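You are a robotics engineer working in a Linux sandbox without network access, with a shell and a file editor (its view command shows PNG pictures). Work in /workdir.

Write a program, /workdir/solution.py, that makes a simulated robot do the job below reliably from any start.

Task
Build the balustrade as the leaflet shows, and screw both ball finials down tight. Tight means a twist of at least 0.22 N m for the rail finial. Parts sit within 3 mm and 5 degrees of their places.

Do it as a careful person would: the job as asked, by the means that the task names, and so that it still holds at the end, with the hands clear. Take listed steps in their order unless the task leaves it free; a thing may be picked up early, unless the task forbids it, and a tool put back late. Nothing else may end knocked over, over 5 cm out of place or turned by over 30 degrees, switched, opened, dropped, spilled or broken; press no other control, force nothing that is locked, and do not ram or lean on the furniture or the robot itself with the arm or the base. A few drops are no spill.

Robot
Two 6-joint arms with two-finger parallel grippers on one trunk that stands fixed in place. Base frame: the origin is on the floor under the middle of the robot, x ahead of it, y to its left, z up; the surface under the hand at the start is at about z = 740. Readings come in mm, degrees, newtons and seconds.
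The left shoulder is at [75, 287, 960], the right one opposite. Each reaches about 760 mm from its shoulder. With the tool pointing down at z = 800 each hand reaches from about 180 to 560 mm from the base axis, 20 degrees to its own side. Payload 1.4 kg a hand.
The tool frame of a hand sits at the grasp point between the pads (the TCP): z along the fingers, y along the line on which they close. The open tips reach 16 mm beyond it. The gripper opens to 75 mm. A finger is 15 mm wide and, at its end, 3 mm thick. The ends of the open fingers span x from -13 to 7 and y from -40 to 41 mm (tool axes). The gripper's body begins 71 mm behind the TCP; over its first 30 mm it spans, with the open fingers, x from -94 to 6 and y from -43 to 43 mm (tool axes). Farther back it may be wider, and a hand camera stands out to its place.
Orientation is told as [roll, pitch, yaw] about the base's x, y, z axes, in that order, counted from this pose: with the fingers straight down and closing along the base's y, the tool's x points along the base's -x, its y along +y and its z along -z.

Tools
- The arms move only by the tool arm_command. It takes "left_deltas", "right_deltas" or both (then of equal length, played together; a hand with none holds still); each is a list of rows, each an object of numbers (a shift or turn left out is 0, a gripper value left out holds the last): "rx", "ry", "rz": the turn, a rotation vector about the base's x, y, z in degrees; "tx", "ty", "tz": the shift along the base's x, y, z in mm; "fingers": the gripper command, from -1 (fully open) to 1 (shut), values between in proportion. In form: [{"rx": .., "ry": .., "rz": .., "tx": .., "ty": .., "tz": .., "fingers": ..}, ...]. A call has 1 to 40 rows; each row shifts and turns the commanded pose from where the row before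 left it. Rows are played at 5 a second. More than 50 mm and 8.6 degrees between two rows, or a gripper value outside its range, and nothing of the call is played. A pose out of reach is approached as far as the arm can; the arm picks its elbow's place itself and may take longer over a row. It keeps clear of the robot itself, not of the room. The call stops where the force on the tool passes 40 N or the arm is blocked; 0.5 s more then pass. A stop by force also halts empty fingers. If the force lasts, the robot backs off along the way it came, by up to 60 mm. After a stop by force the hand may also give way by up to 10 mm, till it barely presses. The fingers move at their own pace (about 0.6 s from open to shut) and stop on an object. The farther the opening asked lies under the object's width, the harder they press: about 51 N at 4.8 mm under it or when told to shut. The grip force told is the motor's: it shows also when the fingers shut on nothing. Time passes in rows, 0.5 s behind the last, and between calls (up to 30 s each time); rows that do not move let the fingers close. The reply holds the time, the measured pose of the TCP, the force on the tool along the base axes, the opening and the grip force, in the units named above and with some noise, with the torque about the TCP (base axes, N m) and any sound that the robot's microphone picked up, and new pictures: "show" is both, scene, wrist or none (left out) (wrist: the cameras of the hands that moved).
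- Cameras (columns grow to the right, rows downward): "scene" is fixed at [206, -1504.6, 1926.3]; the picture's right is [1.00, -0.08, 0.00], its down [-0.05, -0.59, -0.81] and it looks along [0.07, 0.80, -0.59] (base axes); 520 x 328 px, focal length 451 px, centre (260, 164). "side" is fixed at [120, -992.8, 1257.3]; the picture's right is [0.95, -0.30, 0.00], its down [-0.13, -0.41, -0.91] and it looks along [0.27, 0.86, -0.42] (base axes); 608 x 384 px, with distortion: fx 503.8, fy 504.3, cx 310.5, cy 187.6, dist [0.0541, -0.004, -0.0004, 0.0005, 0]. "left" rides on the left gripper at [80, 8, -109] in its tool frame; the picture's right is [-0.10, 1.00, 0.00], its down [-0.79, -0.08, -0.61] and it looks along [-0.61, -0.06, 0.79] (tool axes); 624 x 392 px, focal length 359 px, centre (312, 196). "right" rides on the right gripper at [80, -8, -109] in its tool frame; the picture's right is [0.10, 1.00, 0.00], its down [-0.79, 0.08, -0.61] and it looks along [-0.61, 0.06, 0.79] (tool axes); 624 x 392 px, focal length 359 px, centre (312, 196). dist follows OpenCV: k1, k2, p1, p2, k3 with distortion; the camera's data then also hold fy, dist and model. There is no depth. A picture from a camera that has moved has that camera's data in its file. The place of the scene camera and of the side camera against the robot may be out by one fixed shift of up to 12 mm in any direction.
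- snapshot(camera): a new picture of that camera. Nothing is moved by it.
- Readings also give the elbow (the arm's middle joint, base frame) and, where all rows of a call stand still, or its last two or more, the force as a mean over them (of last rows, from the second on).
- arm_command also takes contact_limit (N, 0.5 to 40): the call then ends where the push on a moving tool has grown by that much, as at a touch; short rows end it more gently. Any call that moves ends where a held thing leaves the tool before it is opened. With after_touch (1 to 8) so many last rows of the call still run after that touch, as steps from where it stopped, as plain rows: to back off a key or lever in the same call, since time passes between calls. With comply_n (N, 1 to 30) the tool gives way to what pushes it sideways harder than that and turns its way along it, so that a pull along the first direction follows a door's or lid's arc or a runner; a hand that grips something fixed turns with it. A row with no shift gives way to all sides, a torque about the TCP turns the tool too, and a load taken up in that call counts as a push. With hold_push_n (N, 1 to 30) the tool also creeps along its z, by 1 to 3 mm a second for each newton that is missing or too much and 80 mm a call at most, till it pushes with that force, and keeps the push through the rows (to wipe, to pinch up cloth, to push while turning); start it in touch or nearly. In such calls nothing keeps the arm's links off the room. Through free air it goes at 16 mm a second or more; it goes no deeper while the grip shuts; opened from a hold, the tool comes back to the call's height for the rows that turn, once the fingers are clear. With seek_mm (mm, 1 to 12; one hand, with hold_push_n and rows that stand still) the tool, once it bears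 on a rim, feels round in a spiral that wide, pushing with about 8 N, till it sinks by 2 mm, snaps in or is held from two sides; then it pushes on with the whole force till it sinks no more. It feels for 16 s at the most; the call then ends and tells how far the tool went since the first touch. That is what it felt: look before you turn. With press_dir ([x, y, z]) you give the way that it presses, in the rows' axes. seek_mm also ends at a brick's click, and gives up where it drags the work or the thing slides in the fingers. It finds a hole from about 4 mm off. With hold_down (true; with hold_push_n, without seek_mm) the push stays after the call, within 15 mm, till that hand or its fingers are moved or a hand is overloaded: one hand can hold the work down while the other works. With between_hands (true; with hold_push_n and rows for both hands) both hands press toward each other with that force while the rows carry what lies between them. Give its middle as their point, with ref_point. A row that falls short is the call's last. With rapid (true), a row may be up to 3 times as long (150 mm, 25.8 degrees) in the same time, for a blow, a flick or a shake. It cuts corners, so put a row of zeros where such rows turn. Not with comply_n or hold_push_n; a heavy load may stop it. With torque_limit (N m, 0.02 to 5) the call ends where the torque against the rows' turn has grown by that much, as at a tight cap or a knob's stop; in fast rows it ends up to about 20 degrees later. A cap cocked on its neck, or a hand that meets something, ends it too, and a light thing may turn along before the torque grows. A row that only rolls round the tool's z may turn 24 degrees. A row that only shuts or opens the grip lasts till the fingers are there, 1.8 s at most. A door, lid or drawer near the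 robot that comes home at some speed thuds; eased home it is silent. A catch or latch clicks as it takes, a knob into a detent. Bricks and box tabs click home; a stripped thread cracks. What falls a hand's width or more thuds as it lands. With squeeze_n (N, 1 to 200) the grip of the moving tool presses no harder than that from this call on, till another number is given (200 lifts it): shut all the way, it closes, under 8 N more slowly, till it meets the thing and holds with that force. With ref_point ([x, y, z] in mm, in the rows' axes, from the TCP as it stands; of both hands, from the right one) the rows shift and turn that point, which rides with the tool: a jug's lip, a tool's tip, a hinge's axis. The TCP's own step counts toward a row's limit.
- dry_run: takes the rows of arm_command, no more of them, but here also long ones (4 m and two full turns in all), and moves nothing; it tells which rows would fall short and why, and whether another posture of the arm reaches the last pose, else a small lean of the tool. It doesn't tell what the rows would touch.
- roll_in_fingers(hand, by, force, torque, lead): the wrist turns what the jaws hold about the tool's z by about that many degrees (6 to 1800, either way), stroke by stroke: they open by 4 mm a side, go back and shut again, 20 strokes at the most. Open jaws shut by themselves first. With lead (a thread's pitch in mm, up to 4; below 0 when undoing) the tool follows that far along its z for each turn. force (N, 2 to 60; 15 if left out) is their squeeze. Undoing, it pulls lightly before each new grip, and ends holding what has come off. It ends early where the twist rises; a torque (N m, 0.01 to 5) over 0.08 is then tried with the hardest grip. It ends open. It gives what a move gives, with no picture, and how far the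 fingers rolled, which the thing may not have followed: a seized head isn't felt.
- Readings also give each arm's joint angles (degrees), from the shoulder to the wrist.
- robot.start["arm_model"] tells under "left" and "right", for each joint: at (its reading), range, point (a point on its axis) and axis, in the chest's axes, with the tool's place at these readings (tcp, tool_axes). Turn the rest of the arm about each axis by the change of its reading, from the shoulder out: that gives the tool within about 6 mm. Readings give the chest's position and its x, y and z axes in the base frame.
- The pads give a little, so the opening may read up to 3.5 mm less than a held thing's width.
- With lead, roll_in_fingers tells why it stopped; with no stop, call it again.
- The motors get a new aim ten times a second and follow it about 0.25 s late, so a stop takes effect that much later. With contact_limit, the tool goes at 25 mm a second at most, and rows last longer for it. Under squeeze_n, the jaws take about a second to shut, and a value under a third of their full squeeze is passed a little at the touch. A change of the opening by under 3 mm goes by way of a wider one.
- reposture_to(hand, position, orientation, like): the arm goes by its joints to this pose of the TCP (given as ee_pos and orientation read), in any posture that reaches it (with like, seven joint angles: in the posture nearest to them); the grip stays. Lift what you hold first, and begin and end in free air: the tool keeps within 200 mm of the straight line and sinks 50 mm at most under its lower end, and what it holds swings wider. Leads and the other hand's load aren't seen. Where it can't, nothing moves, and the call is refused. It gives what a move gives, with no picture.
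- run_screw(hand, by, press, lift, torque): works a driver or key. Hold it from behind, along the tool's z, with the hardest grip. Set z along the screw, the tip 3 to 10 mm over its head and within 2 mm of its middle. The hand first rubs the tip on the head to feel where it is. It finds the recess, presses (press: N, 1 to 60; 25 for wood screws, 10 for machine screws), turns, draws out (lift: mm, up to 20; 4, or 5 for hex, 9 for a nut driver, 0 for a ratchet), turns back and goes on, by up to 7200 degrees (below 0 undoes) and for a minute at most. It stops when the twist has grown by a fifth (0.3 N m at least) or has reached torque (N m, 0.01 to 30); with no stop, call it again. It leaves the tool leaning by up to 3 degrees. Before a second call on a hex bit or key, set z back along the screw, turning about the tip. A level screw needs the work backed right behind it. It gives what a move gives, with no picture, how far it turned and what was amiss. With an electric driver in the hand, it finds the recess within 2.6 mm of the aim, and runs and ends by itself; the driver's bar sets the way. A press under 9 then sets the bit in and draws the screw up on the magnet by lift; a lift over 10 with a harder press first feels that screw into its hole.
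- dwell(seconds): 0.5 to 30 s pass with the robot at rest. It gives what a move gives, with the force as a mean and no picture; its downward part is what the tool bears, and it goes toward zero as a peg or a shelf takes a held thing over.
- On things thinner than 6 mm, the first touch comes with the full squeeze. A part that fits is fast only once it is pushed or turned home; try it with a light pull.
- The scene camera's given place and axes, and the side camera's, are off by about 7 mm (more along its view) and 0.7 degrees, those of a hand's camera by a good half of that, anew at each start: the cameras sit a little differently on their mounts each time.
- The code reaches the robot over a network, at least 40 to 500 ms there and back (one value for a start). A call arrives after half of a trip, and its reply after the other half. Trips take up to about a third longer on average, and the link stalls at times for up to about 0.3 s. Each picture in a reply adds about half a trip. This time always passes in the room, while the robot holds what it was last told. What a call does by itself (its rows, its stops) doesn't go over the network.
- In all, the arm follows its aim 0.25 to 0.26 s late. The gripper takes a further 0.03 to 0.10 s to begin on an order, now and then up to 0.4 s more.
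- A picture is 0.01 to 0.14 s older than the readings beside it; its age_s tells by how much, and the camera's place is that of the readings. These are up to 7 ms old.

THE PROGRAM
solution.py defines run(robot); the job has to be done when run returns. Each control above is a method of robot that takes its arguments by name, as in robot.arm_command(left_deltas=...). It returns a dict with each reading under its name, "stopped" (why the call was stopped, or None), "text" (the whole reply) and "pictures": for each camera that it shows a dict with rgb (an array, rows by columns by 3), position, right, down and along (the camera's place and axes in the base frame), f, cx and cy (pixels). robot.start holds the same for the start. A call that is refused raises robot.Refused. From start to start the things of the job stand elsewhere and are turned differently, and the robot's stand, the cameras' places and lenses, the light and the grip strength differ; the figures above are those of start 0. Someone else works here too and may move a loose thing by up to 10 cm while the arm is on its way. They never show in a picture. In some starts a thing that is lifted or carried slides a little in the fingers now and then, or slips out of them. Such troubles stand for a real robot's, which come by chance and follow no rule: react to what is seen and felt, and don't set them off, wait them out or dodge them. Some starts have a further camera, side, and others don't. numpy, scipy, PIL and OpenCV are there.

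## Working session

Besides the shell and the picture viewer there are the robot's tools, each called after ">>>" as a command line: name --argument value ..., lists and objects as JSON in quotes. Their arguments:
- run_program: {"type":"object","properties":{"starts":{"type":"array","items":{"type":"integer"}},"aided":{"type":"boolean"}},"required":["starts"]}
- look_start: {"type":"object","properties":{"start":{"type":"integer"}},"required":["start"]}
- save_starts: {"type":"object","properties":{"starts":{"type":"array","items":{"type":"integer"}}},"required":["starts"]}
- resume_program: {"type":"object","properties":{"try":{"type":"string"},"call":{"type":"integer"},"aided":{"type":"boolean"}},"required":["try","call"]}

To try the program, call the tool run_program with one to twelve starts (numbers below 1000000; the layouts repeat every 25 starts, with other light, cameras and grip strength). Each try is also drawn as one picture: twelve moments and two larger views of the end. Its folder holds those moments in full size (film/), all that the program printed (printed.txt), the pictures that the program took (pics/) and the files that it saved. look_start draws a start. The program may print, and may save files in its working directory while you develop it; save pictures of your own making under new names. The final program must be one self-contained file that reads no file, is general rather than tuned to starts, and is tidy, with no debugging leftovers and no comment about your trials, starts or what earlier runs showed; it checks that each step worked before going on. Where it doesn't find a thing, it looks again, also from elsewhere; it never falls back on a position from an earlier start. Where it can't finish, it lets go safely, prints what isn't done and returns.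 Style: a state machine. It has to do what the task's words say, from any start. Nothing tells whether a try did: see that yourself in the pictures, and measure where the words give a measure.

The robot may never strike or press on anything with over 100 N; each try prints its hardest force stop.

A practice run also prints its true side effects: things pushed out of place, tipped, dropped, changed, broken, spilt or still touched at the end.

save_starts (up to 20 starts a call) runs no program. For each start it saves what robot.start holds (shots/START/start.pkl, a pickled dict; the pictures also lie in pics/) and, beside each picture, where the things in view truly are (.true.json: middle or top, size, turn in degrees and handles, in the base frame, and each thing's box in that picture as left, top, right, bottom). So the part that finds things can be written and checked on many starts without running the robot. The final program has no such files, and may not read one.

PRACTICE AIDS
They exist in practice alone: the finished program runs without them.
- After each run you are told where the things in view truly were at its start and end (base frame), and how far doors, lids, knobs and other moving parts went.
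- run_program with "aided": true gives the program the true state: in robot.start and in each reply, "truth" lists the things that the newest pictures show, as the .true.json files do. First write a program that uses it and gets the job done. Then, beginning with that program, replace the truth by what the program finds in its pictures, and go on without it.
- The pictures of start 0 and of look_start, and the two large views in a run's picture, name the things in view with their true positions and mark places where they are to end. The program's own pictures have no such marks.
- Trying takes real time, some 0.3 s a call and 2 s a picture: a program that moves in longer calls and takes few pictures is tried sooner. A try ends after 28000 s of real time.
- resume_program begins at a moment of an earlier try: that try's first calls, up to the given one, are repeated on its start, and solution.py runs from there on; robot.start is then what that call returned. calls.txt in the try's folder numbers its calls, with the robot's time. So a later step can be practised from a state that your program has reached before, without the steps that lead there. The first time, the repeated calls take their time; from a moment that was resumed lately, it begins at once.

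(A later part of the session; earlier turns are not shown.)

View /workdir/v/sides0.png

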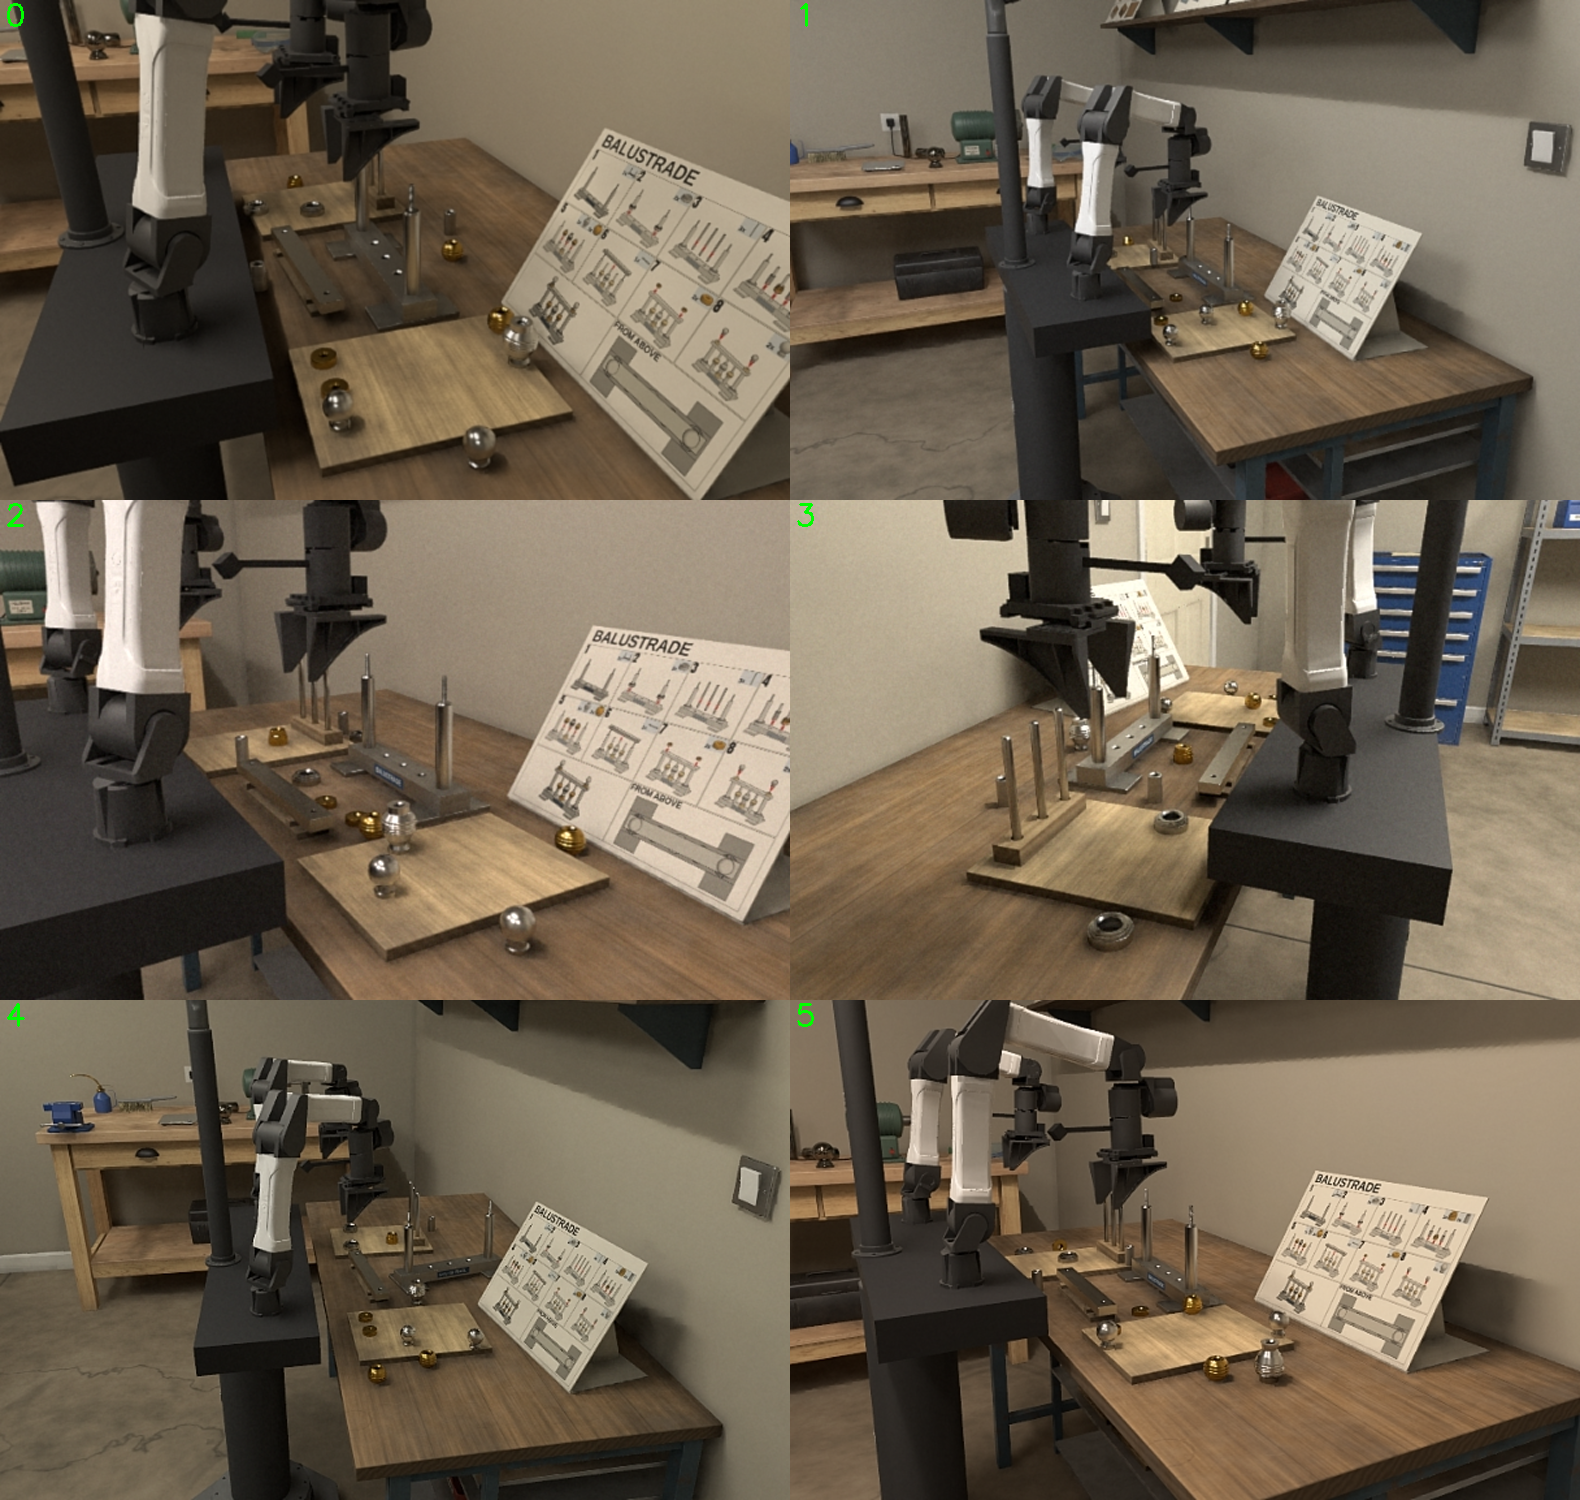

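```bash
cd /workdir; cat > t1.py <<'E'
import json,glob,pickle,os
import numpy as np, matplotlib
E
python3 t1.py; cat > t1.py <<'E'
import json,glob,pickle,os
import numpy as np,cv2
ab={'balustrade base':'B','post foot cover':'cov','plain baluster':'rod','baluster sleeve':'slv','baluster cup':'cup','baluster bead':'bead','slim urn':'urn','top rail':'R','finial collar':'col','rail finial':'fin'}
tiles=[]
for s in range(40):
    allt={}
    for c in ['scene','right','left','side']:
        for t in json.load(open(f'shots/{s}/pics/000_{c}.true.json'))['things']:
            allt[(t['name'],tuple(t['centre']))]=t
    T=list(allt.values())
    B=[t for t in T if t['name']=='balustrade base'][0]
    R=[t for t in T if t['name']=='top rail'][0]
    rods=[t for t in T if t['name']=='plain baluster']
    print(s,'B',B['centre'],B['yaw'],'R',R['centre'],R['yaw'],R['tilt'],'rod',rods[1]['centre'],rods[1]['yaw'],[(ab[t['name']],t['tilt']) for t in T if t['tilt']!=0])
    if s<25:
        im=np.full((300,400,3),255,np.uint8)
        def P(x,y): return (int(200-y*0.28),int(290-x*0.38+30))
        def P(x,y): return (int(200-y*0.28),int(270-x*0.28))
        for t in T:
            x,y,z=t['centre']
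            if t['name'] in('balustrade base','top rail'):
                a=np.radians(t['yaw']);u=np.array([np.cos(a),np.sin(a)]);v=np.array([-u[1],u[0]])
                pts=np.array([P(*(np.array([x,y])+i*u*t['size'][0]/2+j*v*t['size'][1]/2)) for i,j in((1,1),(1,-1),(-1,-1),(-1,1))])
                cv2.polylines(im,[pts],True,(0,0,0),1)
            else:
                cv2.circle(im,P(x,y),int(t['size'][0]*0.14)+1,(0,0,255) if t['tilt'] else (255,0,0),1)
                cv2.putText(im,ab[t['name']],(P(x,y)[0]-8,P(x,y)[1]-7),0,0.3,(0,100,0),1)
        for yy in(300,-300): cv2.circle(im,P(60,yy),8,(0,0,0),-1); cv2.circle(im,P(60,yy),int(520*.28),(200,200,200),1)
        cv2.putText(im,str(s),(5,20),0,0.6,(0,0,0),1)
        cv2.rectangle(im,(0,0),(399,299),(0,0,0))
        tiles.append(im[30:])
cv2.imwrite('v/lay.png',np.vstack([np.hstack(tiles[i:i+5]) for i in range(0,25,5)]))
E
python3 t1.py
```

```text
0 B [389.0, -48.0, 844.0] 93.0 R [258.0, -14.0, 771.0] -84.0 0 rod [459.0, 300.0, 837.0] -85.0 []
1 B [467.0, -37.0, 844.0] -89.0 R [260.0, -40.0, 771.0] -90.0 0 rod [436.0, 283.0, 837.0] -94.0 [('cup', 30)]
2 B [515.0, -37.0, 844.0] -91.0 R [303.0, -28.0, 771.0] -89.0 0 rod [500.0, 295.0, 837.0] -88.0 []
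3 B [450.0, 10.0, 844.0] -90.0 R [253.0, 9.0, 771.0] -87.0 0 rod [430.0, 344.0, 837.0] -90.0 []
4 B [558.0, 55.0, 844.0] 13.0 R [326.0, 50.0, 771.0] -83.0 0 rod [517.0, 346.0, 837.0] -91.0 [('bead', 180)]
5 B [512.0, -145.0, 844.0] -93.0 R [319.0, -148.0, 771.0] -92.0 0 rod [505.0, 153.0, 837.0] -93.0 [('cup', 100), ('urn', 180)]
6 B [480.0, -13.0, 844.0] 16.0 R [253.0, 9.0, 771.0] -92.0 0 rod [468.0, 305.0, 837.0] -89.0 [('cov', 19)]
7 B [500.0, 60.0, 844.0] -90.0 R [311.0, 77.0, 771.0] -89.0 0 rod [510.0, 365.0, 837.0] -90.0 []
8 B [665.0, 35.0, 844.0] -25.0 R [422.0, -11.0, 771.0] -89.0 0 rod [620.0, 311.0, 837.0] -95.0 [('cov', 20)]
9 B [562.0, -104.0, 844.0] 2.0 R [277.0, -119.0, 761.0] -60.0 0 rod [460.0, 215.0, 837.0] -90.0 [('cup', 32), ('fin', 77)]
10 B [574.0, -68.0, 844.0] -26.0 R [360.0, -90.0, 771.0] -90.0 0 rod [560.0, 215.0, 837.0] -90.0 [('slv', 90), ('bead', 90)]
11 B [527.0, -23.0, 844.0] 14.0 R [310.0, -40.0, 771.0] -90.0 0 rod [507.0, 261.0, 837.0] -90.0 []
12 B [524.0, -41.0, 844.0] -179.0 R [260.0, -90.0, 771.0] -90.0 0 rod [462.0, 205.0, 837.0] -91.0 [('cov', 19)]
13 B [450.0, -40.0, 844.0] -90.0 R [273.0, -11.0, 761.0] -122.0 0 rod [454.0, 277.0, 837.0] -87.0 [('cov', 34), ('bead', 180), ('urn', 83)]
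14 B [412.0, 392.0, 844.0] -135.0 R [297.0, 128.0, 749.0] -46.0 0 rod [242.0, 557.0, 837.0] -39.0 [('cov', 19), ('bead', 90)]
15 B [400.0, -90.0, 844.0] -90.0 R [205.0, -95.0, 771.0] -94.0 0 rod [410.0, 215.0, 837.0] -90.0 []
16 B [600.0, -27.0, 844.0] 27.0 R [379.0, -33.0, 771.0] -94.0 0 rod [560.0, 265.0, 837.0] -90.0 [('fin', 78)]
17 B [470.0, -51.0, 844.0] -91.0 R [261.0, -61.0, 771.0] -88.0 0 rod [457.0, 260.0, 837.0] -87.0 []
18 B [504.0, 26.0, 844.0] 172.0 R [285.0, 5.0, 771.0] -96.0 0 rod [460.0, 315.0, 837.0] -90.0 [('urn', 84)]
19 B [552.0, 439.0, 844.0] -104.0 R [356.0, 220.0, 771.0] -46.0 0 rod [279.0, 583.0, 837.0] -45.0 []
20 B [506.0, 0.0, 844.0] -89.0 R [304.0, -10.0, 771.0] -90.0 0 rod [511.0, 314.0, 837.0] -90.0 [('slv', 90)]
21 B [702.0, 96.0, 844.0] 168.0 R [360.0, 114.0, 771.0] -90.0 0 rod [560.0, 415.0, 837.0] -90.0 [('slv', 90)]
22 B [464.0, 18.0, 844.0] -92.0 R [329.0, 31.0, 749.0] -94.0 0 rod [460.0, 315.0, 837.0] -90.0 [('slv', 90), ('cup', 29)]
23 B [458.0, 0.0, 844.0] -89.0 R [253.0, 13.0, 771.0] -92.0 0 rod [470.0, 305.0, 837.0] -92.0 [('cov', 21), ('bead', 180), ('urn', 180)]
24 B [589.0, -84.0, 844.0] -17.0 R [310.0, -90.0, 771.0] -90.0 0 rod [502.0, 227.0, 837.0] -97.0 [('cov', 19)]
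25 B [389.0, -48.0, 844.0] 93.0 R [258.0, -14.0, 771.0] -84.0 0 rod [459.0, 300.0, 837.0] -85.0 []
26 B [467.0, -37.0, 844.0] -89.0 R [260.0, -40.0, 771.0] -90.0 0 rod [436.0, 283.0, 837.0] -94.0 [('cup', 30)]
27 B [515.0, -37.0, 844.0] -91.0 R [303.0, -28.0, 771.0] -89.0 0 rod [500.0, 295.0, 837.0] -88.0 []
28 B [450.0, 10.0, 844.0] -90.0 R [253.0, 9.0, 771.0] -87.0 0 rod [430.0, 344.0, 837.0] -90.0 []
29 B [558.0, 55.0, 844.0] 13.0 R [326.0, 50.0, 771.0] -83.0 0 rod [517.0, 346.0, 837.0] -91.0 [('bead', 180)]
30 B [512.0, -145.0, 844.0] -93.0 R [319.0, -148.0, 771.0] -92.0 0 rod [505.0, 153.0, 837.0] -93.0 [('cup', 100), ('urn', 180)]
31 B [480.0, -13.0, 844.0] 16.0 R [253.0, 9.0, 771.0] -92.0 0 rod [468.0, 305.0, 837.0] -89.0 [('cov', 19)]
32 B [500.0, 60.0, 844.0] -90.0 R [311.0, 77.0, 771.0] -89.0 0 rod [510.0, 365.0, 837.0] -90.0 []
33 B [665.0, 35.0, 844.0] -25.0 R [422.0, -11.0, 771.0] -89.0 0 rod [620.0, 311.0, 837.0] -95.0 [('cov', 20)]
34 B [562.0, -103.0, 844.0] 2.0 R [277.0, -119.0, 761.0] -60.0 0 rod [460.0, 215.0, 837.0] -90.0 [('cup', 32), ('fin', 77)]
35 B [574.0, -68.0, 844.0] -26.0 R [360.0, -90.0, 771.0] -90.0 0 rod [560.0, 215.0, 837.0] -90.0 [('slv', 90), ('bead', 90)]
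36 B [527.0, -23.0, 844.0] 14.0 R [310.0, -40.0, 771.0] -90.0 0 rod [507.0, 261.0, 837.0] -90.0 []
37 B [524.0, -41.0, 844.0] -179.0 R [260.0, -90.0, 771.0] -90.0 0 rod [462.0, 205.0, 837.0] -91.0 [('cov', 19)]
38 B [450.0, -40.0, 844.0] -90.0 R [273.0, -11.0, 761.0] -122.0 0 rod [454.0, 277.0, 837.0] -87.0 [('cov', 34), ('bead', 180), ('urn', 83)]
39 B [412.0, 392.0, 844.0] -135.0 R [297.0, 128.0, 749.0] -46.0 0 rod [242.0, 557.0, 837.0] -39.0 [('cov', 19), ('bead', 90)]Traceback (most recent call last):
  File "/workdir/t1.py", line 2, in <module>
    import numpy as np, matplotlib
ModuleNotFoundError: No module named 'matplotlib'
```

View /workdir/v/lay.png

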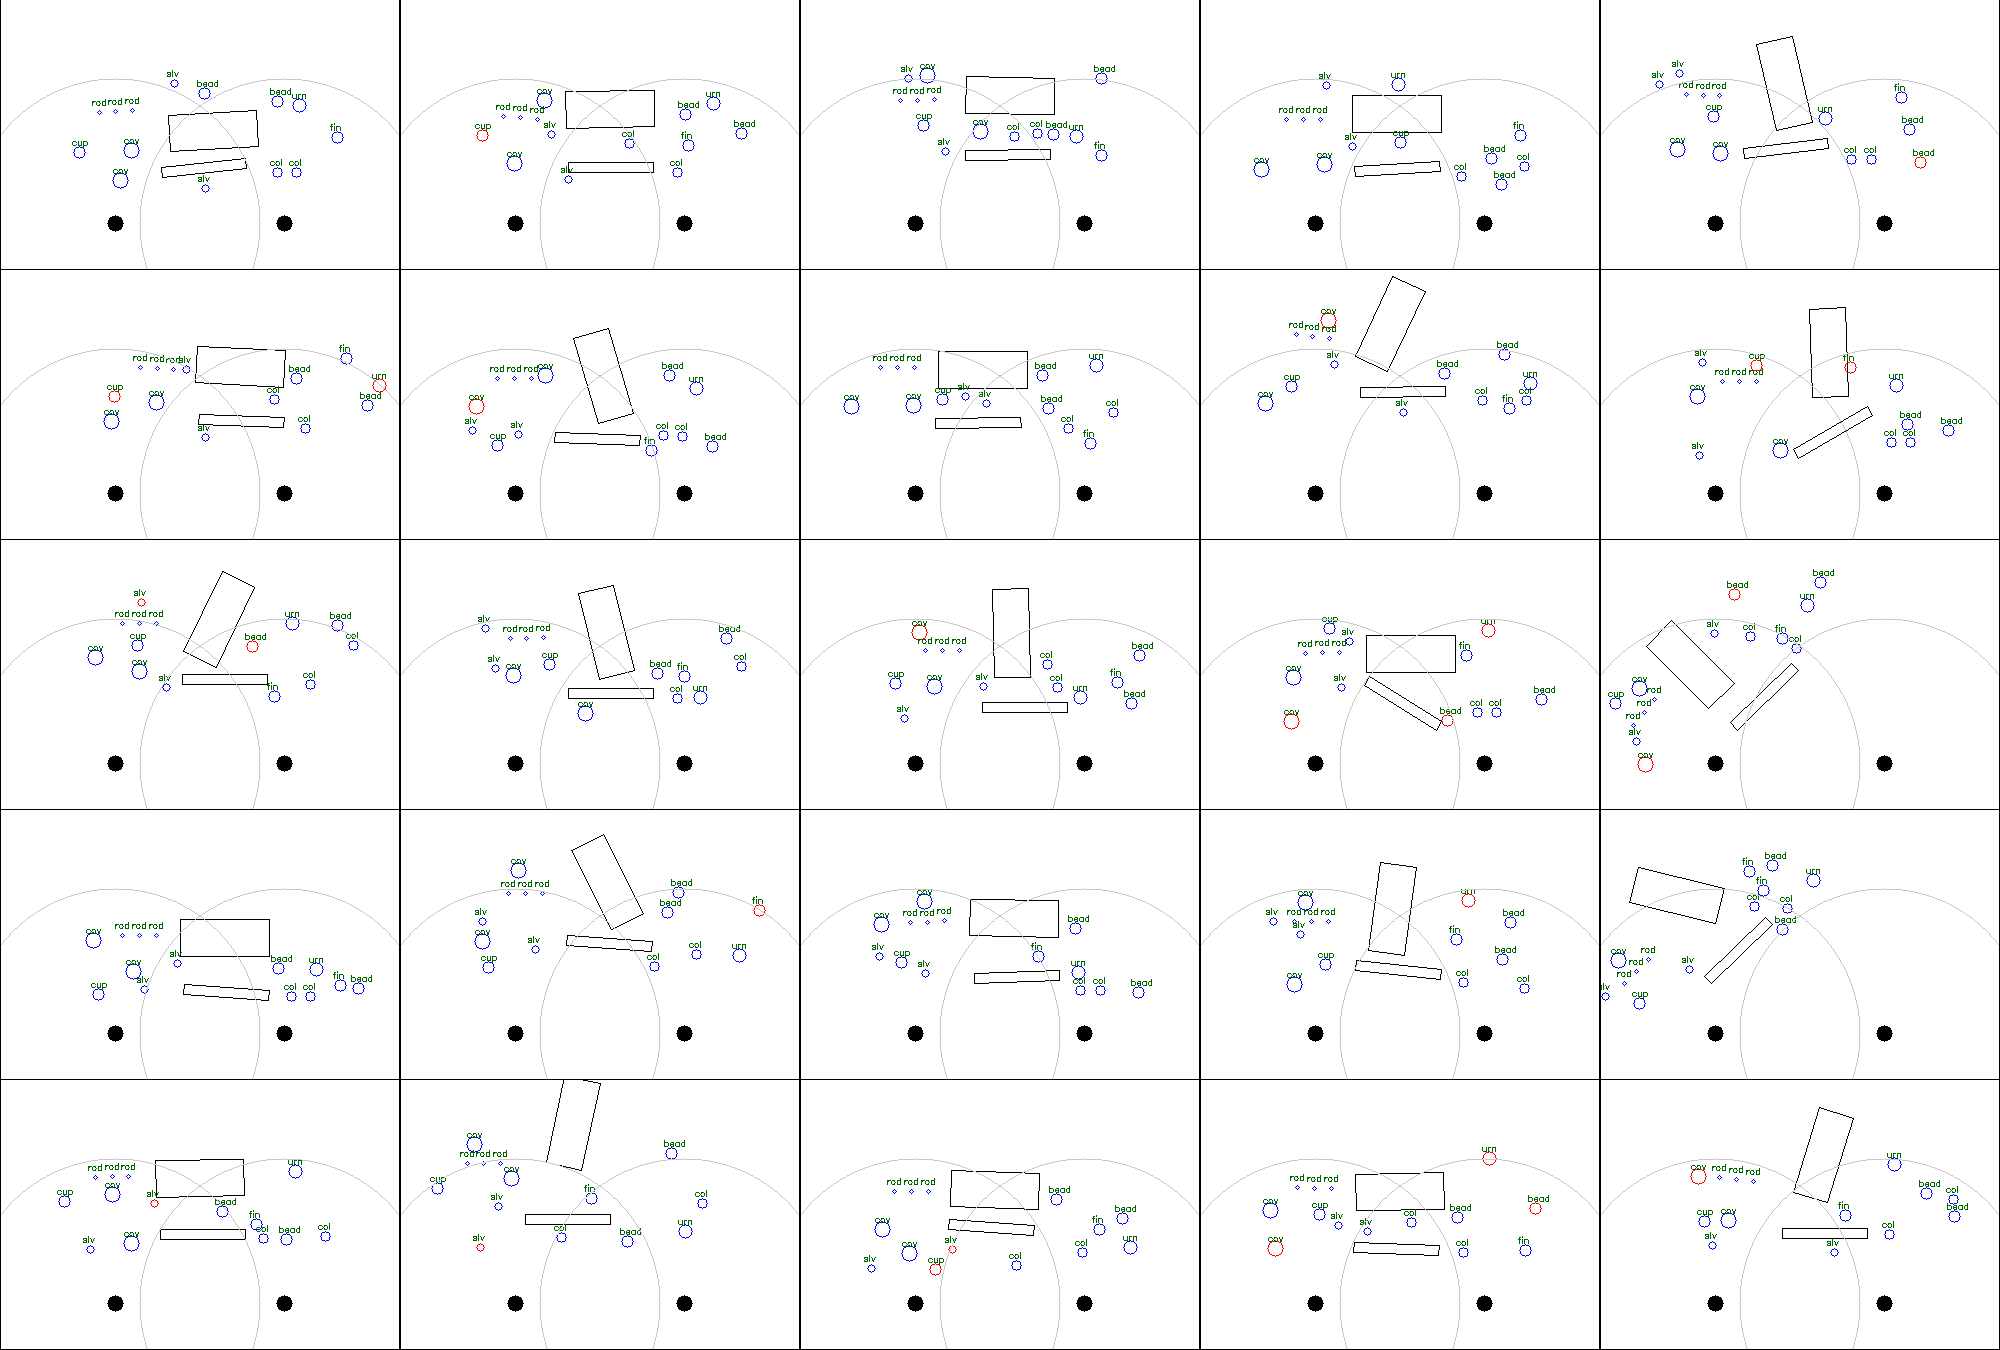

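```bash
cd /workdir; cat > kin.py <<'E'
import numpy as np
from scipy.spatial.transform import Rotation as Rot
R0=np.diag([-1.,1,-1])
def rv(v): return Rot.from_rotvec(np.radians(v)).as_matrix()
def tovec(R): return np.degrees(Rot.from_matrix(R).as_rotvec())
def rpy(o): return Rot.from_euler('xyz',o,degrees=True).as_matrix()@R0
def torpy(R): return Rot.from_matrix(R@R0.T).as_euler('xyz',degrees=True)
E
cat > solution.py <<'E'
import numpy as np, pickle
from scipy.spatial.transform import Rotation as Rot
R0=np.diag([-1.,1,-1])
def rv(v): return Rot.from_rotvec(np.radians(v)).as_matrix()
def tovec(R): return np.degrees(Rot.from_matrix(R).as_rotvec())
def rpy(o): return Rot.from_euler('xyz',o,degrees=True).as_matrix()@R0
def run(robot):
    st=robot.start
    print([a for a in dir(robot) if not a.startswith('_')])
    print(st.get('truth'))
    cmd={h:(np.array(st[h+'_ee_pos']),rpy(st[h+'_orientation'])) for h in('left','right')}
    def go(h,p,o,show='none',g=None):
        p=np.array(p,float);R=rpy(o)
        d=p-cmd[h][0];w=tovec(R@cmd[h][1].T)
        n=int(max(np.linalg.norm(d)/30,np.linalg.norm(w)/6))+1
        row=dict(zip(('tx','ty','tz','rx','ry','rz'),map(float,np.r_[d,w]/n)))
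        if g is not None: row['fingers']=g
        r=robot.arm_command(**{h+'_deltas':[row]*n+[{}]},show=show)
        cmd[h]=(p,R)
        print('cmd',p,o);print(r['text'])
        return r
    go('right',[330,-350,1020],[0,0,0],'wrist')
    for p in ([480,-300,1000],[520,-270,960],[520,-400,960],[500,-300,890],[500,-420,890]):
        go('right',p,[0,-12,0],'wrist')
    go('right',[420,-350,1020],[0,0,0])
E
```

```text
(no output)
```

>>> run_program --starts '[0]' --aided true

```text
start 0: the program ran to its end; ended at 13 s after 7 calls; force stops 0; side effects: none; picture: runs/003_start0/film.png
truly, at the start (base frame, mm): balustrade base middle [389.0, -48.0, 844.0], turned 93.0 degrees; post foot cover middle [319.0, 243.0, 764.0], turned 120.0 degrees; post foot cover middle [211.0, 284.0, 764.0], turned 46.0 degrees; plain baluster middle [454.0, 360.0, 837.0], turned -85.0 degrees; plain baluster middle [459.0, 300.0, 837.0], turned -85.0 degrees; plain baluster middle [464.0, 241.0, 837.0], turned -85.0 degrees; baluster sleeve middle [558.0, 90.0, 763.0], turned -71.0 degrees; baluster cup middle [313.0, 430.0, 755.0], turned -69.0 degrees; baluster sleeve middle [184.0, -18.0, 763.0], turned -103.0 degrees; baluster bead middle [522.0, -15.0, 756.0], turned -40.0 degrees; baluster bead middle [493.0, -277.0, 771.0], turned 75.0 degrees; slim urn middle [482.0, -354.0, 786.0], turned 59.0 degrees; top rail middle [258.0, -14.0, 771.0], turned -84.0 degrees; finial collar middle [240.0, -275.0, 761.0], turned -90.0 degrees; finial collar middle [240.0, -345.0, 761.0], turned -90.0 degrees; rail finial middle [367.0, -490.0, 763.0], turned -150.0 degrees
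truly, at the end (base frame, mm): balustrade base middle [389.0, -48.0, 844.0], turned 93.0 degrees; post foot cover middle [319.0, 243.0, 764.0], turned 120.0 degrees; post foot cover middle [211.0, 284.0, 764.0], turned 46.0 degrees; plain baluster middle [454.0, 360.0, 837.0], turned -85.0 degrees; plain baluster middle [459.0, 300.0, 837.0], turned -85.0 degrees; plain baluster middle [464.0, 241.0, 837.0], turned -85.0 degrees; baluster sleeve middle [558.0, 90.0, 763.0], turned -71.0 degrees; baluster cup middle [313.0, 430.0, 755.0], turned -69.0 degrees; baluster sleeve middle [184.0, -18.0, 763.0], turned -103.0 degrees; baluster bead middle [522.0, -15.0, 756.0], turned -40.0 degrees; baluster bead middle [493.0, -277.0, 771.0], turned 75.0 degrees; slim urn middle [482.0, -354.0, 786.0], turned 59.0 degrees; top rail middle [258.0, -14.0, 771.0], turned -84.0 degrees; finial collar middle [240.0, -275.0, 761.0], turned -90.0 degrees; finial collar middle [240.0, -345.0, 761.0], turned -90.0 degrees; rail finial middle [367.0, -490.0, 763.0], turned -150.0 degrees
 0.0, 1.0]]
cmd [ 500. -300.  890.] [0, -12, 0]
clock: 9.7
left_ee_pos: [253.0, 103.8, 1011.0]
left_orientation: [-0.3, -0.4, -0.6]
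left_ft_force: [0.1, -0.1, -0.2]
left_moment: [-0.02, 0.03, -0.01]
left_finger_gap: 75.0
left_finger_force: 0.0
left_joint angles: [39.7, 7.6, 0.0, 89.3, 82.5, 90.0, 39.1]
left_elbow: [101.8, 265.2, 1221.8]
right_ee_pos: [495.1, -300.2, 879.4]
right_orientation: [0.5, -9.6, 0.8]
right_ft_force: [5.0, 0.9, -0.1]
right_moment: [-0.01, 0.05, 0.03]
right_finger_gap: 75.0
right_finger_force: 0.1
right_joint angles: [-0.2, 39.8, 0.0, 72.8, 57.7, 89.3, -1.0]
right_elbow: [249.0, -301.0, 1163.1]
right joints allow a turn about the tool's z of: [120.0, -120.0]
chest position: [0.1, -0.0, 960.1]
chest axes: [[1.0, 0.0, 0.0], [0.0, 1.0, 0.0], [0.0, 0.0, 1.0]]
cmd [ 500. -420.  890.] [0, -12, 0]
clock: 11.6
left_ee_pos: [253.0, 103.8, 1011.0]
left_orientation: [-0.3, -0.4, -0.6]
left_ft_force: [1.2, 0.0, 0.4]
left_moment: [-0.01, -0.02, 0.02]
left_finger_gap: 75.0
left_finger_force: 0.0
left_joint angles: [39.7, 7.6, 0.0, 89.3, 82.5, 90.0, 39.1]
left_elbow: [101.8, 265.2, 1221.8]
right_ee_pos: [499.9, -421.4, 895.6]
right_orientation: [-1.0, -13.1, -0.8]
right_ft_force: [-4.9, 1.4, -1.3]
right_moment: [-0.02, -0.02, -0.05]
right_finger_gap: 75.0
right_finger_force: 0.0
right_joint angles: [-14.9, 40.9, 0.0, 67.4, 58.8, 87.8, -13.7]
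right_elbow: [246.0, -349.8, 1160.2]
right joints allow a turn about the tool's z of: [130.0, -100.0]
chest position: [0.1, -0.0, 960.1]
chest axes: [[1.0, 0.0, 0.0], [0.0, 1.0, 0.0], [0.0, 0.0, 1.0]]
cmd [ 420. -350. 1020.] [0, 0, 0]
clock: 13.4
left_ee_pos: [253.0, 103.8, 1011.0]
left_orientation: [-0.3, -0.4, -0.6]
left_ft_force: [0.1, -0.3, -0.6]
left_moment: [0.02, -0.01, -0.01]
left_finger_gap: 75.0
left_finger_force: 0.1
left_joint angles: [39.7, 7.6, 0.0, 89.3, 82.5, 90.0, 39.1]
left_elbow: [101.8, 265.2, 1221.8]
right_ee_pos: [434.1, -361.5, 983.3]
right_orientation: [0.9, -1.0, 0.4]
right_ft_force: [-0.5, 0.0, -1.1]
right_moment: [0.02, -0.07, 0.06]
right_finger_gap: 75.0
right_finger_force: 0.1
right_joint angles: [-8.7, 34.9, 0.0, 57.8, 86.3, 89.0, -9.2]
right_elbow: [229.1, -326.1, 1176.0]
right hand out of reach, approached as far as the arm can: row 6 (row 6: joint 4 at its end (1 is at the shoulder); short by 27.0 mm and 2.0 degrees)
right joints allow a turn about the tool's z of: [130.0, -110.0]
chest position: [0.1, -0.0, 960.1]
chest axes: [[1.0, 0.0, 0.0], [0.0, 1.0, 0.0], [0.0, 0.0, 1.0]]
```

```bash
cd /workdir; ls -R runs | head -60; cat runs/003_start0/calls.txt | cut -c1-300; grep -E "^cmd|right_ee|right_ori|right_joint|reach" runs/003_start0/printed.txt; head -c 1200 runs/003_start0/printed.txt
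```

```text
runs:
003_start0

runs/003_start0:
calls.txt
film
film.png
pics
printed.txt
solution.py

runs/003_start0/film:
00_0s.png
01_0s.png
02_6s.png
03_6s.png
04_6s.png
05_6s.png
06_12s.png
07_12s.png
08_12s.png
09_12s.png
10_13s.png
11_13s.png

runs/003_start0/pics:
000_left.json
000_left.png
000_right.json
000_right.png
000_scene.json
000_scene.png
000_side.json
000_side.png
001_right.json
001_right.png
002_right.json
002_right.png
003_right.json
003_right.png
005_right.json
005_right.png
006_right.json
006_right.png
007_right.json
007_right.png
1 2.4 s arm_command
2 4.5 s arm_command
3 6.0 s arm_command
4 7.8 s arm_command
5 9.7 s arm_command
6 11.6 s arm_command
7 13.4 s arm_command
cmd [ 330. -350. 1020.] [0, 0, 0]
right_ee_pos: [329.0, -347.4, 1018.8]
right_orientation: [-0.1, -0.7, -0.8]
right_joint angles: [-8.7, 9.7, 0.0, 85.1, 84.5, 90.0, -7.9]
cmd [ 480. -300. 1000.] [0, -12, 0]
right_ee_pos: [472.9, -303.1, 1001.4]
right_orientation: [0.0, -11.3, 0.3]
right_joint angles: [-0.4, 33.5, 0.0, 55.3, 80.0, 89.9, -0.7]
cmd [ 520. -270.  960.] [0, -12, 0]
right_ee_pos: [512.6, -272.2, 963.5]
right_orientation: [0.5, -11.3, 0.3]
right_joint angles: [3.3, 44.2, 0.0, 46.2, 78.3, 90.1, 2.9]
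cmd [ 520. -400.  960.] [0, -12, 0]
right_ee_pos: [519.2, -402.0, 966.2]
right_orientation: [-0.9, -13.2, -0.9]
right_joint angles: [-12.1, 48.2, 0.0, 38.5, 80.2, 88.4, -10.9]
cmd [ 500. -300.  890.] [0, -12, 0]
right_ee_pos: [495.1, -300.2, 879.4]
right_orientation: [0.5, -9.6, 0.8]
right_joint angles: [-0.2, 39.8, 0.0, 72.8, 57.7, 89.3, -1.0]
cmd [ 500. -420.  890.] [0, -12, 0]
right_ee_pos: [499.9, -421.4, 895.6]
right_orientation: [-1.0, -13.1, -0.8]
right_joint angles: [-14.9, 40.9, 0.0, 67.4, 58.8, 87.8, -13.7]
cmd [ 420. -350. 1020.] [0, 0, 0]
right_ee_pos: [434.1, -361.5, 983.3]
right_orientation: [0.9, -1.0, 0.4]
right_joint angles: [-8.7, 34.9, 0.0, 57.8, 86.3, 89.0, -9.2]
right hand out of reach, approached as far as the arm can: row 6 (row 6: joint 4 at its end (1 is at the shoulder); short by 27.0 mm and 2.0 degrees)
['Refused', 'start']
[{'name': 'balustrade base', 'centre': [389.0, -48.0, 844.0], 'size': [316.0, 130.0, 209.0], 'yaw': 93.0, 'tilt': 0, 'foot_top_z': [740.0, 949.0]}, {'name': 'post foot cover', 'centre': [319.0, 243.0, 764.0], 'size': [50.0, 50.0, 18.0], 'yaw': 120.0, 'tilt': 0, 'foot_top_z': [755.0, 773.0]}, {'name': 'post foot cover', 'centre': [211.0, 284.0, 764.0], 'size': [50.0, 50.0, 18.0], 'yaw': 46.0, 'tilt': 0, 'foot_top_z': [755.0, 773.0]}, {'name': 'plain baluster', 'centre': [454.0, 360.0, 837.0], 'size': [12.0, 12.0, 164.0], 'yaw': -85.0, 'tilt': 0, 'foot_top_z': [755.0, 919.0]}, {'name': 'plain baluster', 'centre': [459.0, 300.0, 837.0], 'size': [12.0, 12.0, 164.0], 'yaw': -85.0, 'tilt': 0, 'foot_top_z': [755.0, 919.0]}, {'name': 'plain baluster', 'centre': [464.0, 241.0, 837.0], 'size': [12.0, 12.0, 164.0], 'yaw': -85.0, 'tilt': 0, 'foot_top_z': [755.0, 919.0]}, {'name': 'baluster sleeve', 'centre': [558.0, 90.0, 763.0], 'size':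 [23.0, 23.0, 46.0], 'yaw': -71.0, 'tilt': 0, 'foot_top_z': [740.0, 786.0]}, {'name': 'baluster cup', 'centre': [313.0, 430.0, 755.0], 'size': [38.0, 38.0, 30.0], 'yaw': -69.0, 'tilt': 0, 'foot_top_z': [740.0, 770.0]}, {'name': 'baluster sl
```

```bash
cd /workdir; cat > mont.py <<'E'
import sys,cv2,numpy as np
# usage: mont.py out cols scale rot files...
out,cols,sc,rot=sys.argv[1],int(sys.argv[2]),float(sys.argv[3]),int(sys.argv[4])
ims=[]
for f in sys.argv[5:]:
    im=cv2.imread(f)
    if rot: im=im[::-1,::-1]
    im=cv2.resize(im,(int(624*sc),int(392*sc)),interpolation=cv2.INTER_CUBIC if sc>1 else cv2.INTER_AREA).copy()
    cv2.putText(im,f.split('/')[-1][:-4],(4,14),0,0.45,(0,255,0),1)
    ims.append(im)
while len(ims)%cols: ims.append(ims[0]*0)
cv2.imwrite(out,np.vstack([np.hstack(ims[i:i+cols]) for i in range(0,len(ims),cols)]))
E
python3 mont.py v/a.png 2 1.5 1 runs/003_start0/pics/00[3-7]_right.png
```

```text
(no output)
```

View /workdir/v/a.png

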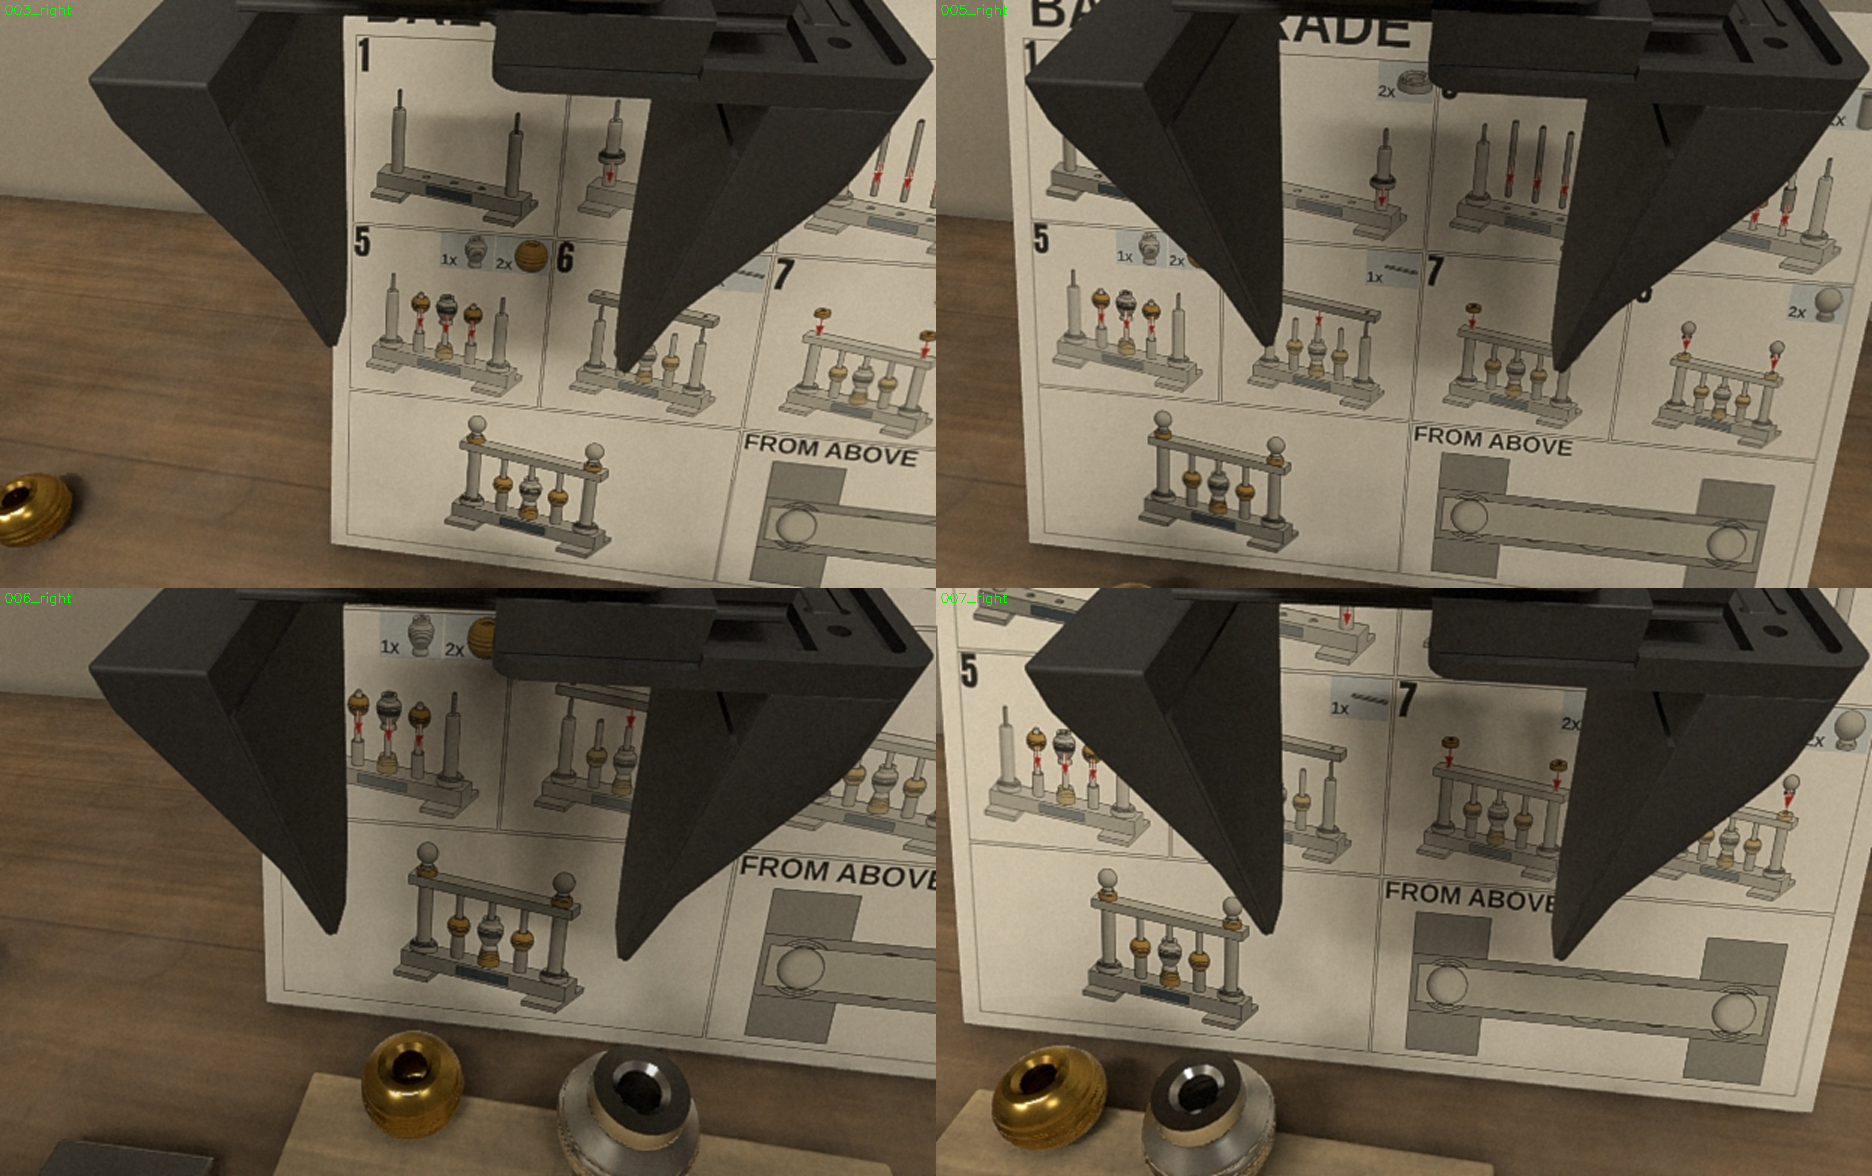

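```bash
cd /workdir; cat > t3.py <<'E'
import pickle,cv2,numpy as np,sys,json
def proj(c,P):
    d=np.array(P)-c['position']; z=d@c['along']; return np.array([c['cx']+c['f']*(d@c['right'])/z,c['cy']+c['f']*(d@c['down'])/z]),z
ims=[]
for s,cam in [(8,'side'),(9,'side'),(13,'side'),(14,'scene'),(19,'scene'),(21,'side')]:
    st=pickle.load(open(f'shots/{s}/start.pkl','rb'))
    P=st['pictures']
    im=cv2.resize(P[cam]['rgb'][:,:,::-1],(950,600),interpolation=cv2.INTER_CUBIC).copy()
    cv2.putText(im,str(s),(5,25),0,1,(0,255,0),2)
    ims.append(im)
cv2.imwrite(f'v/a.png',np.vstack([np.hstack(ims[i:i+2]) for i in (0,2,4)]))
E
python3 t3.py
```

```text
(no output)
```

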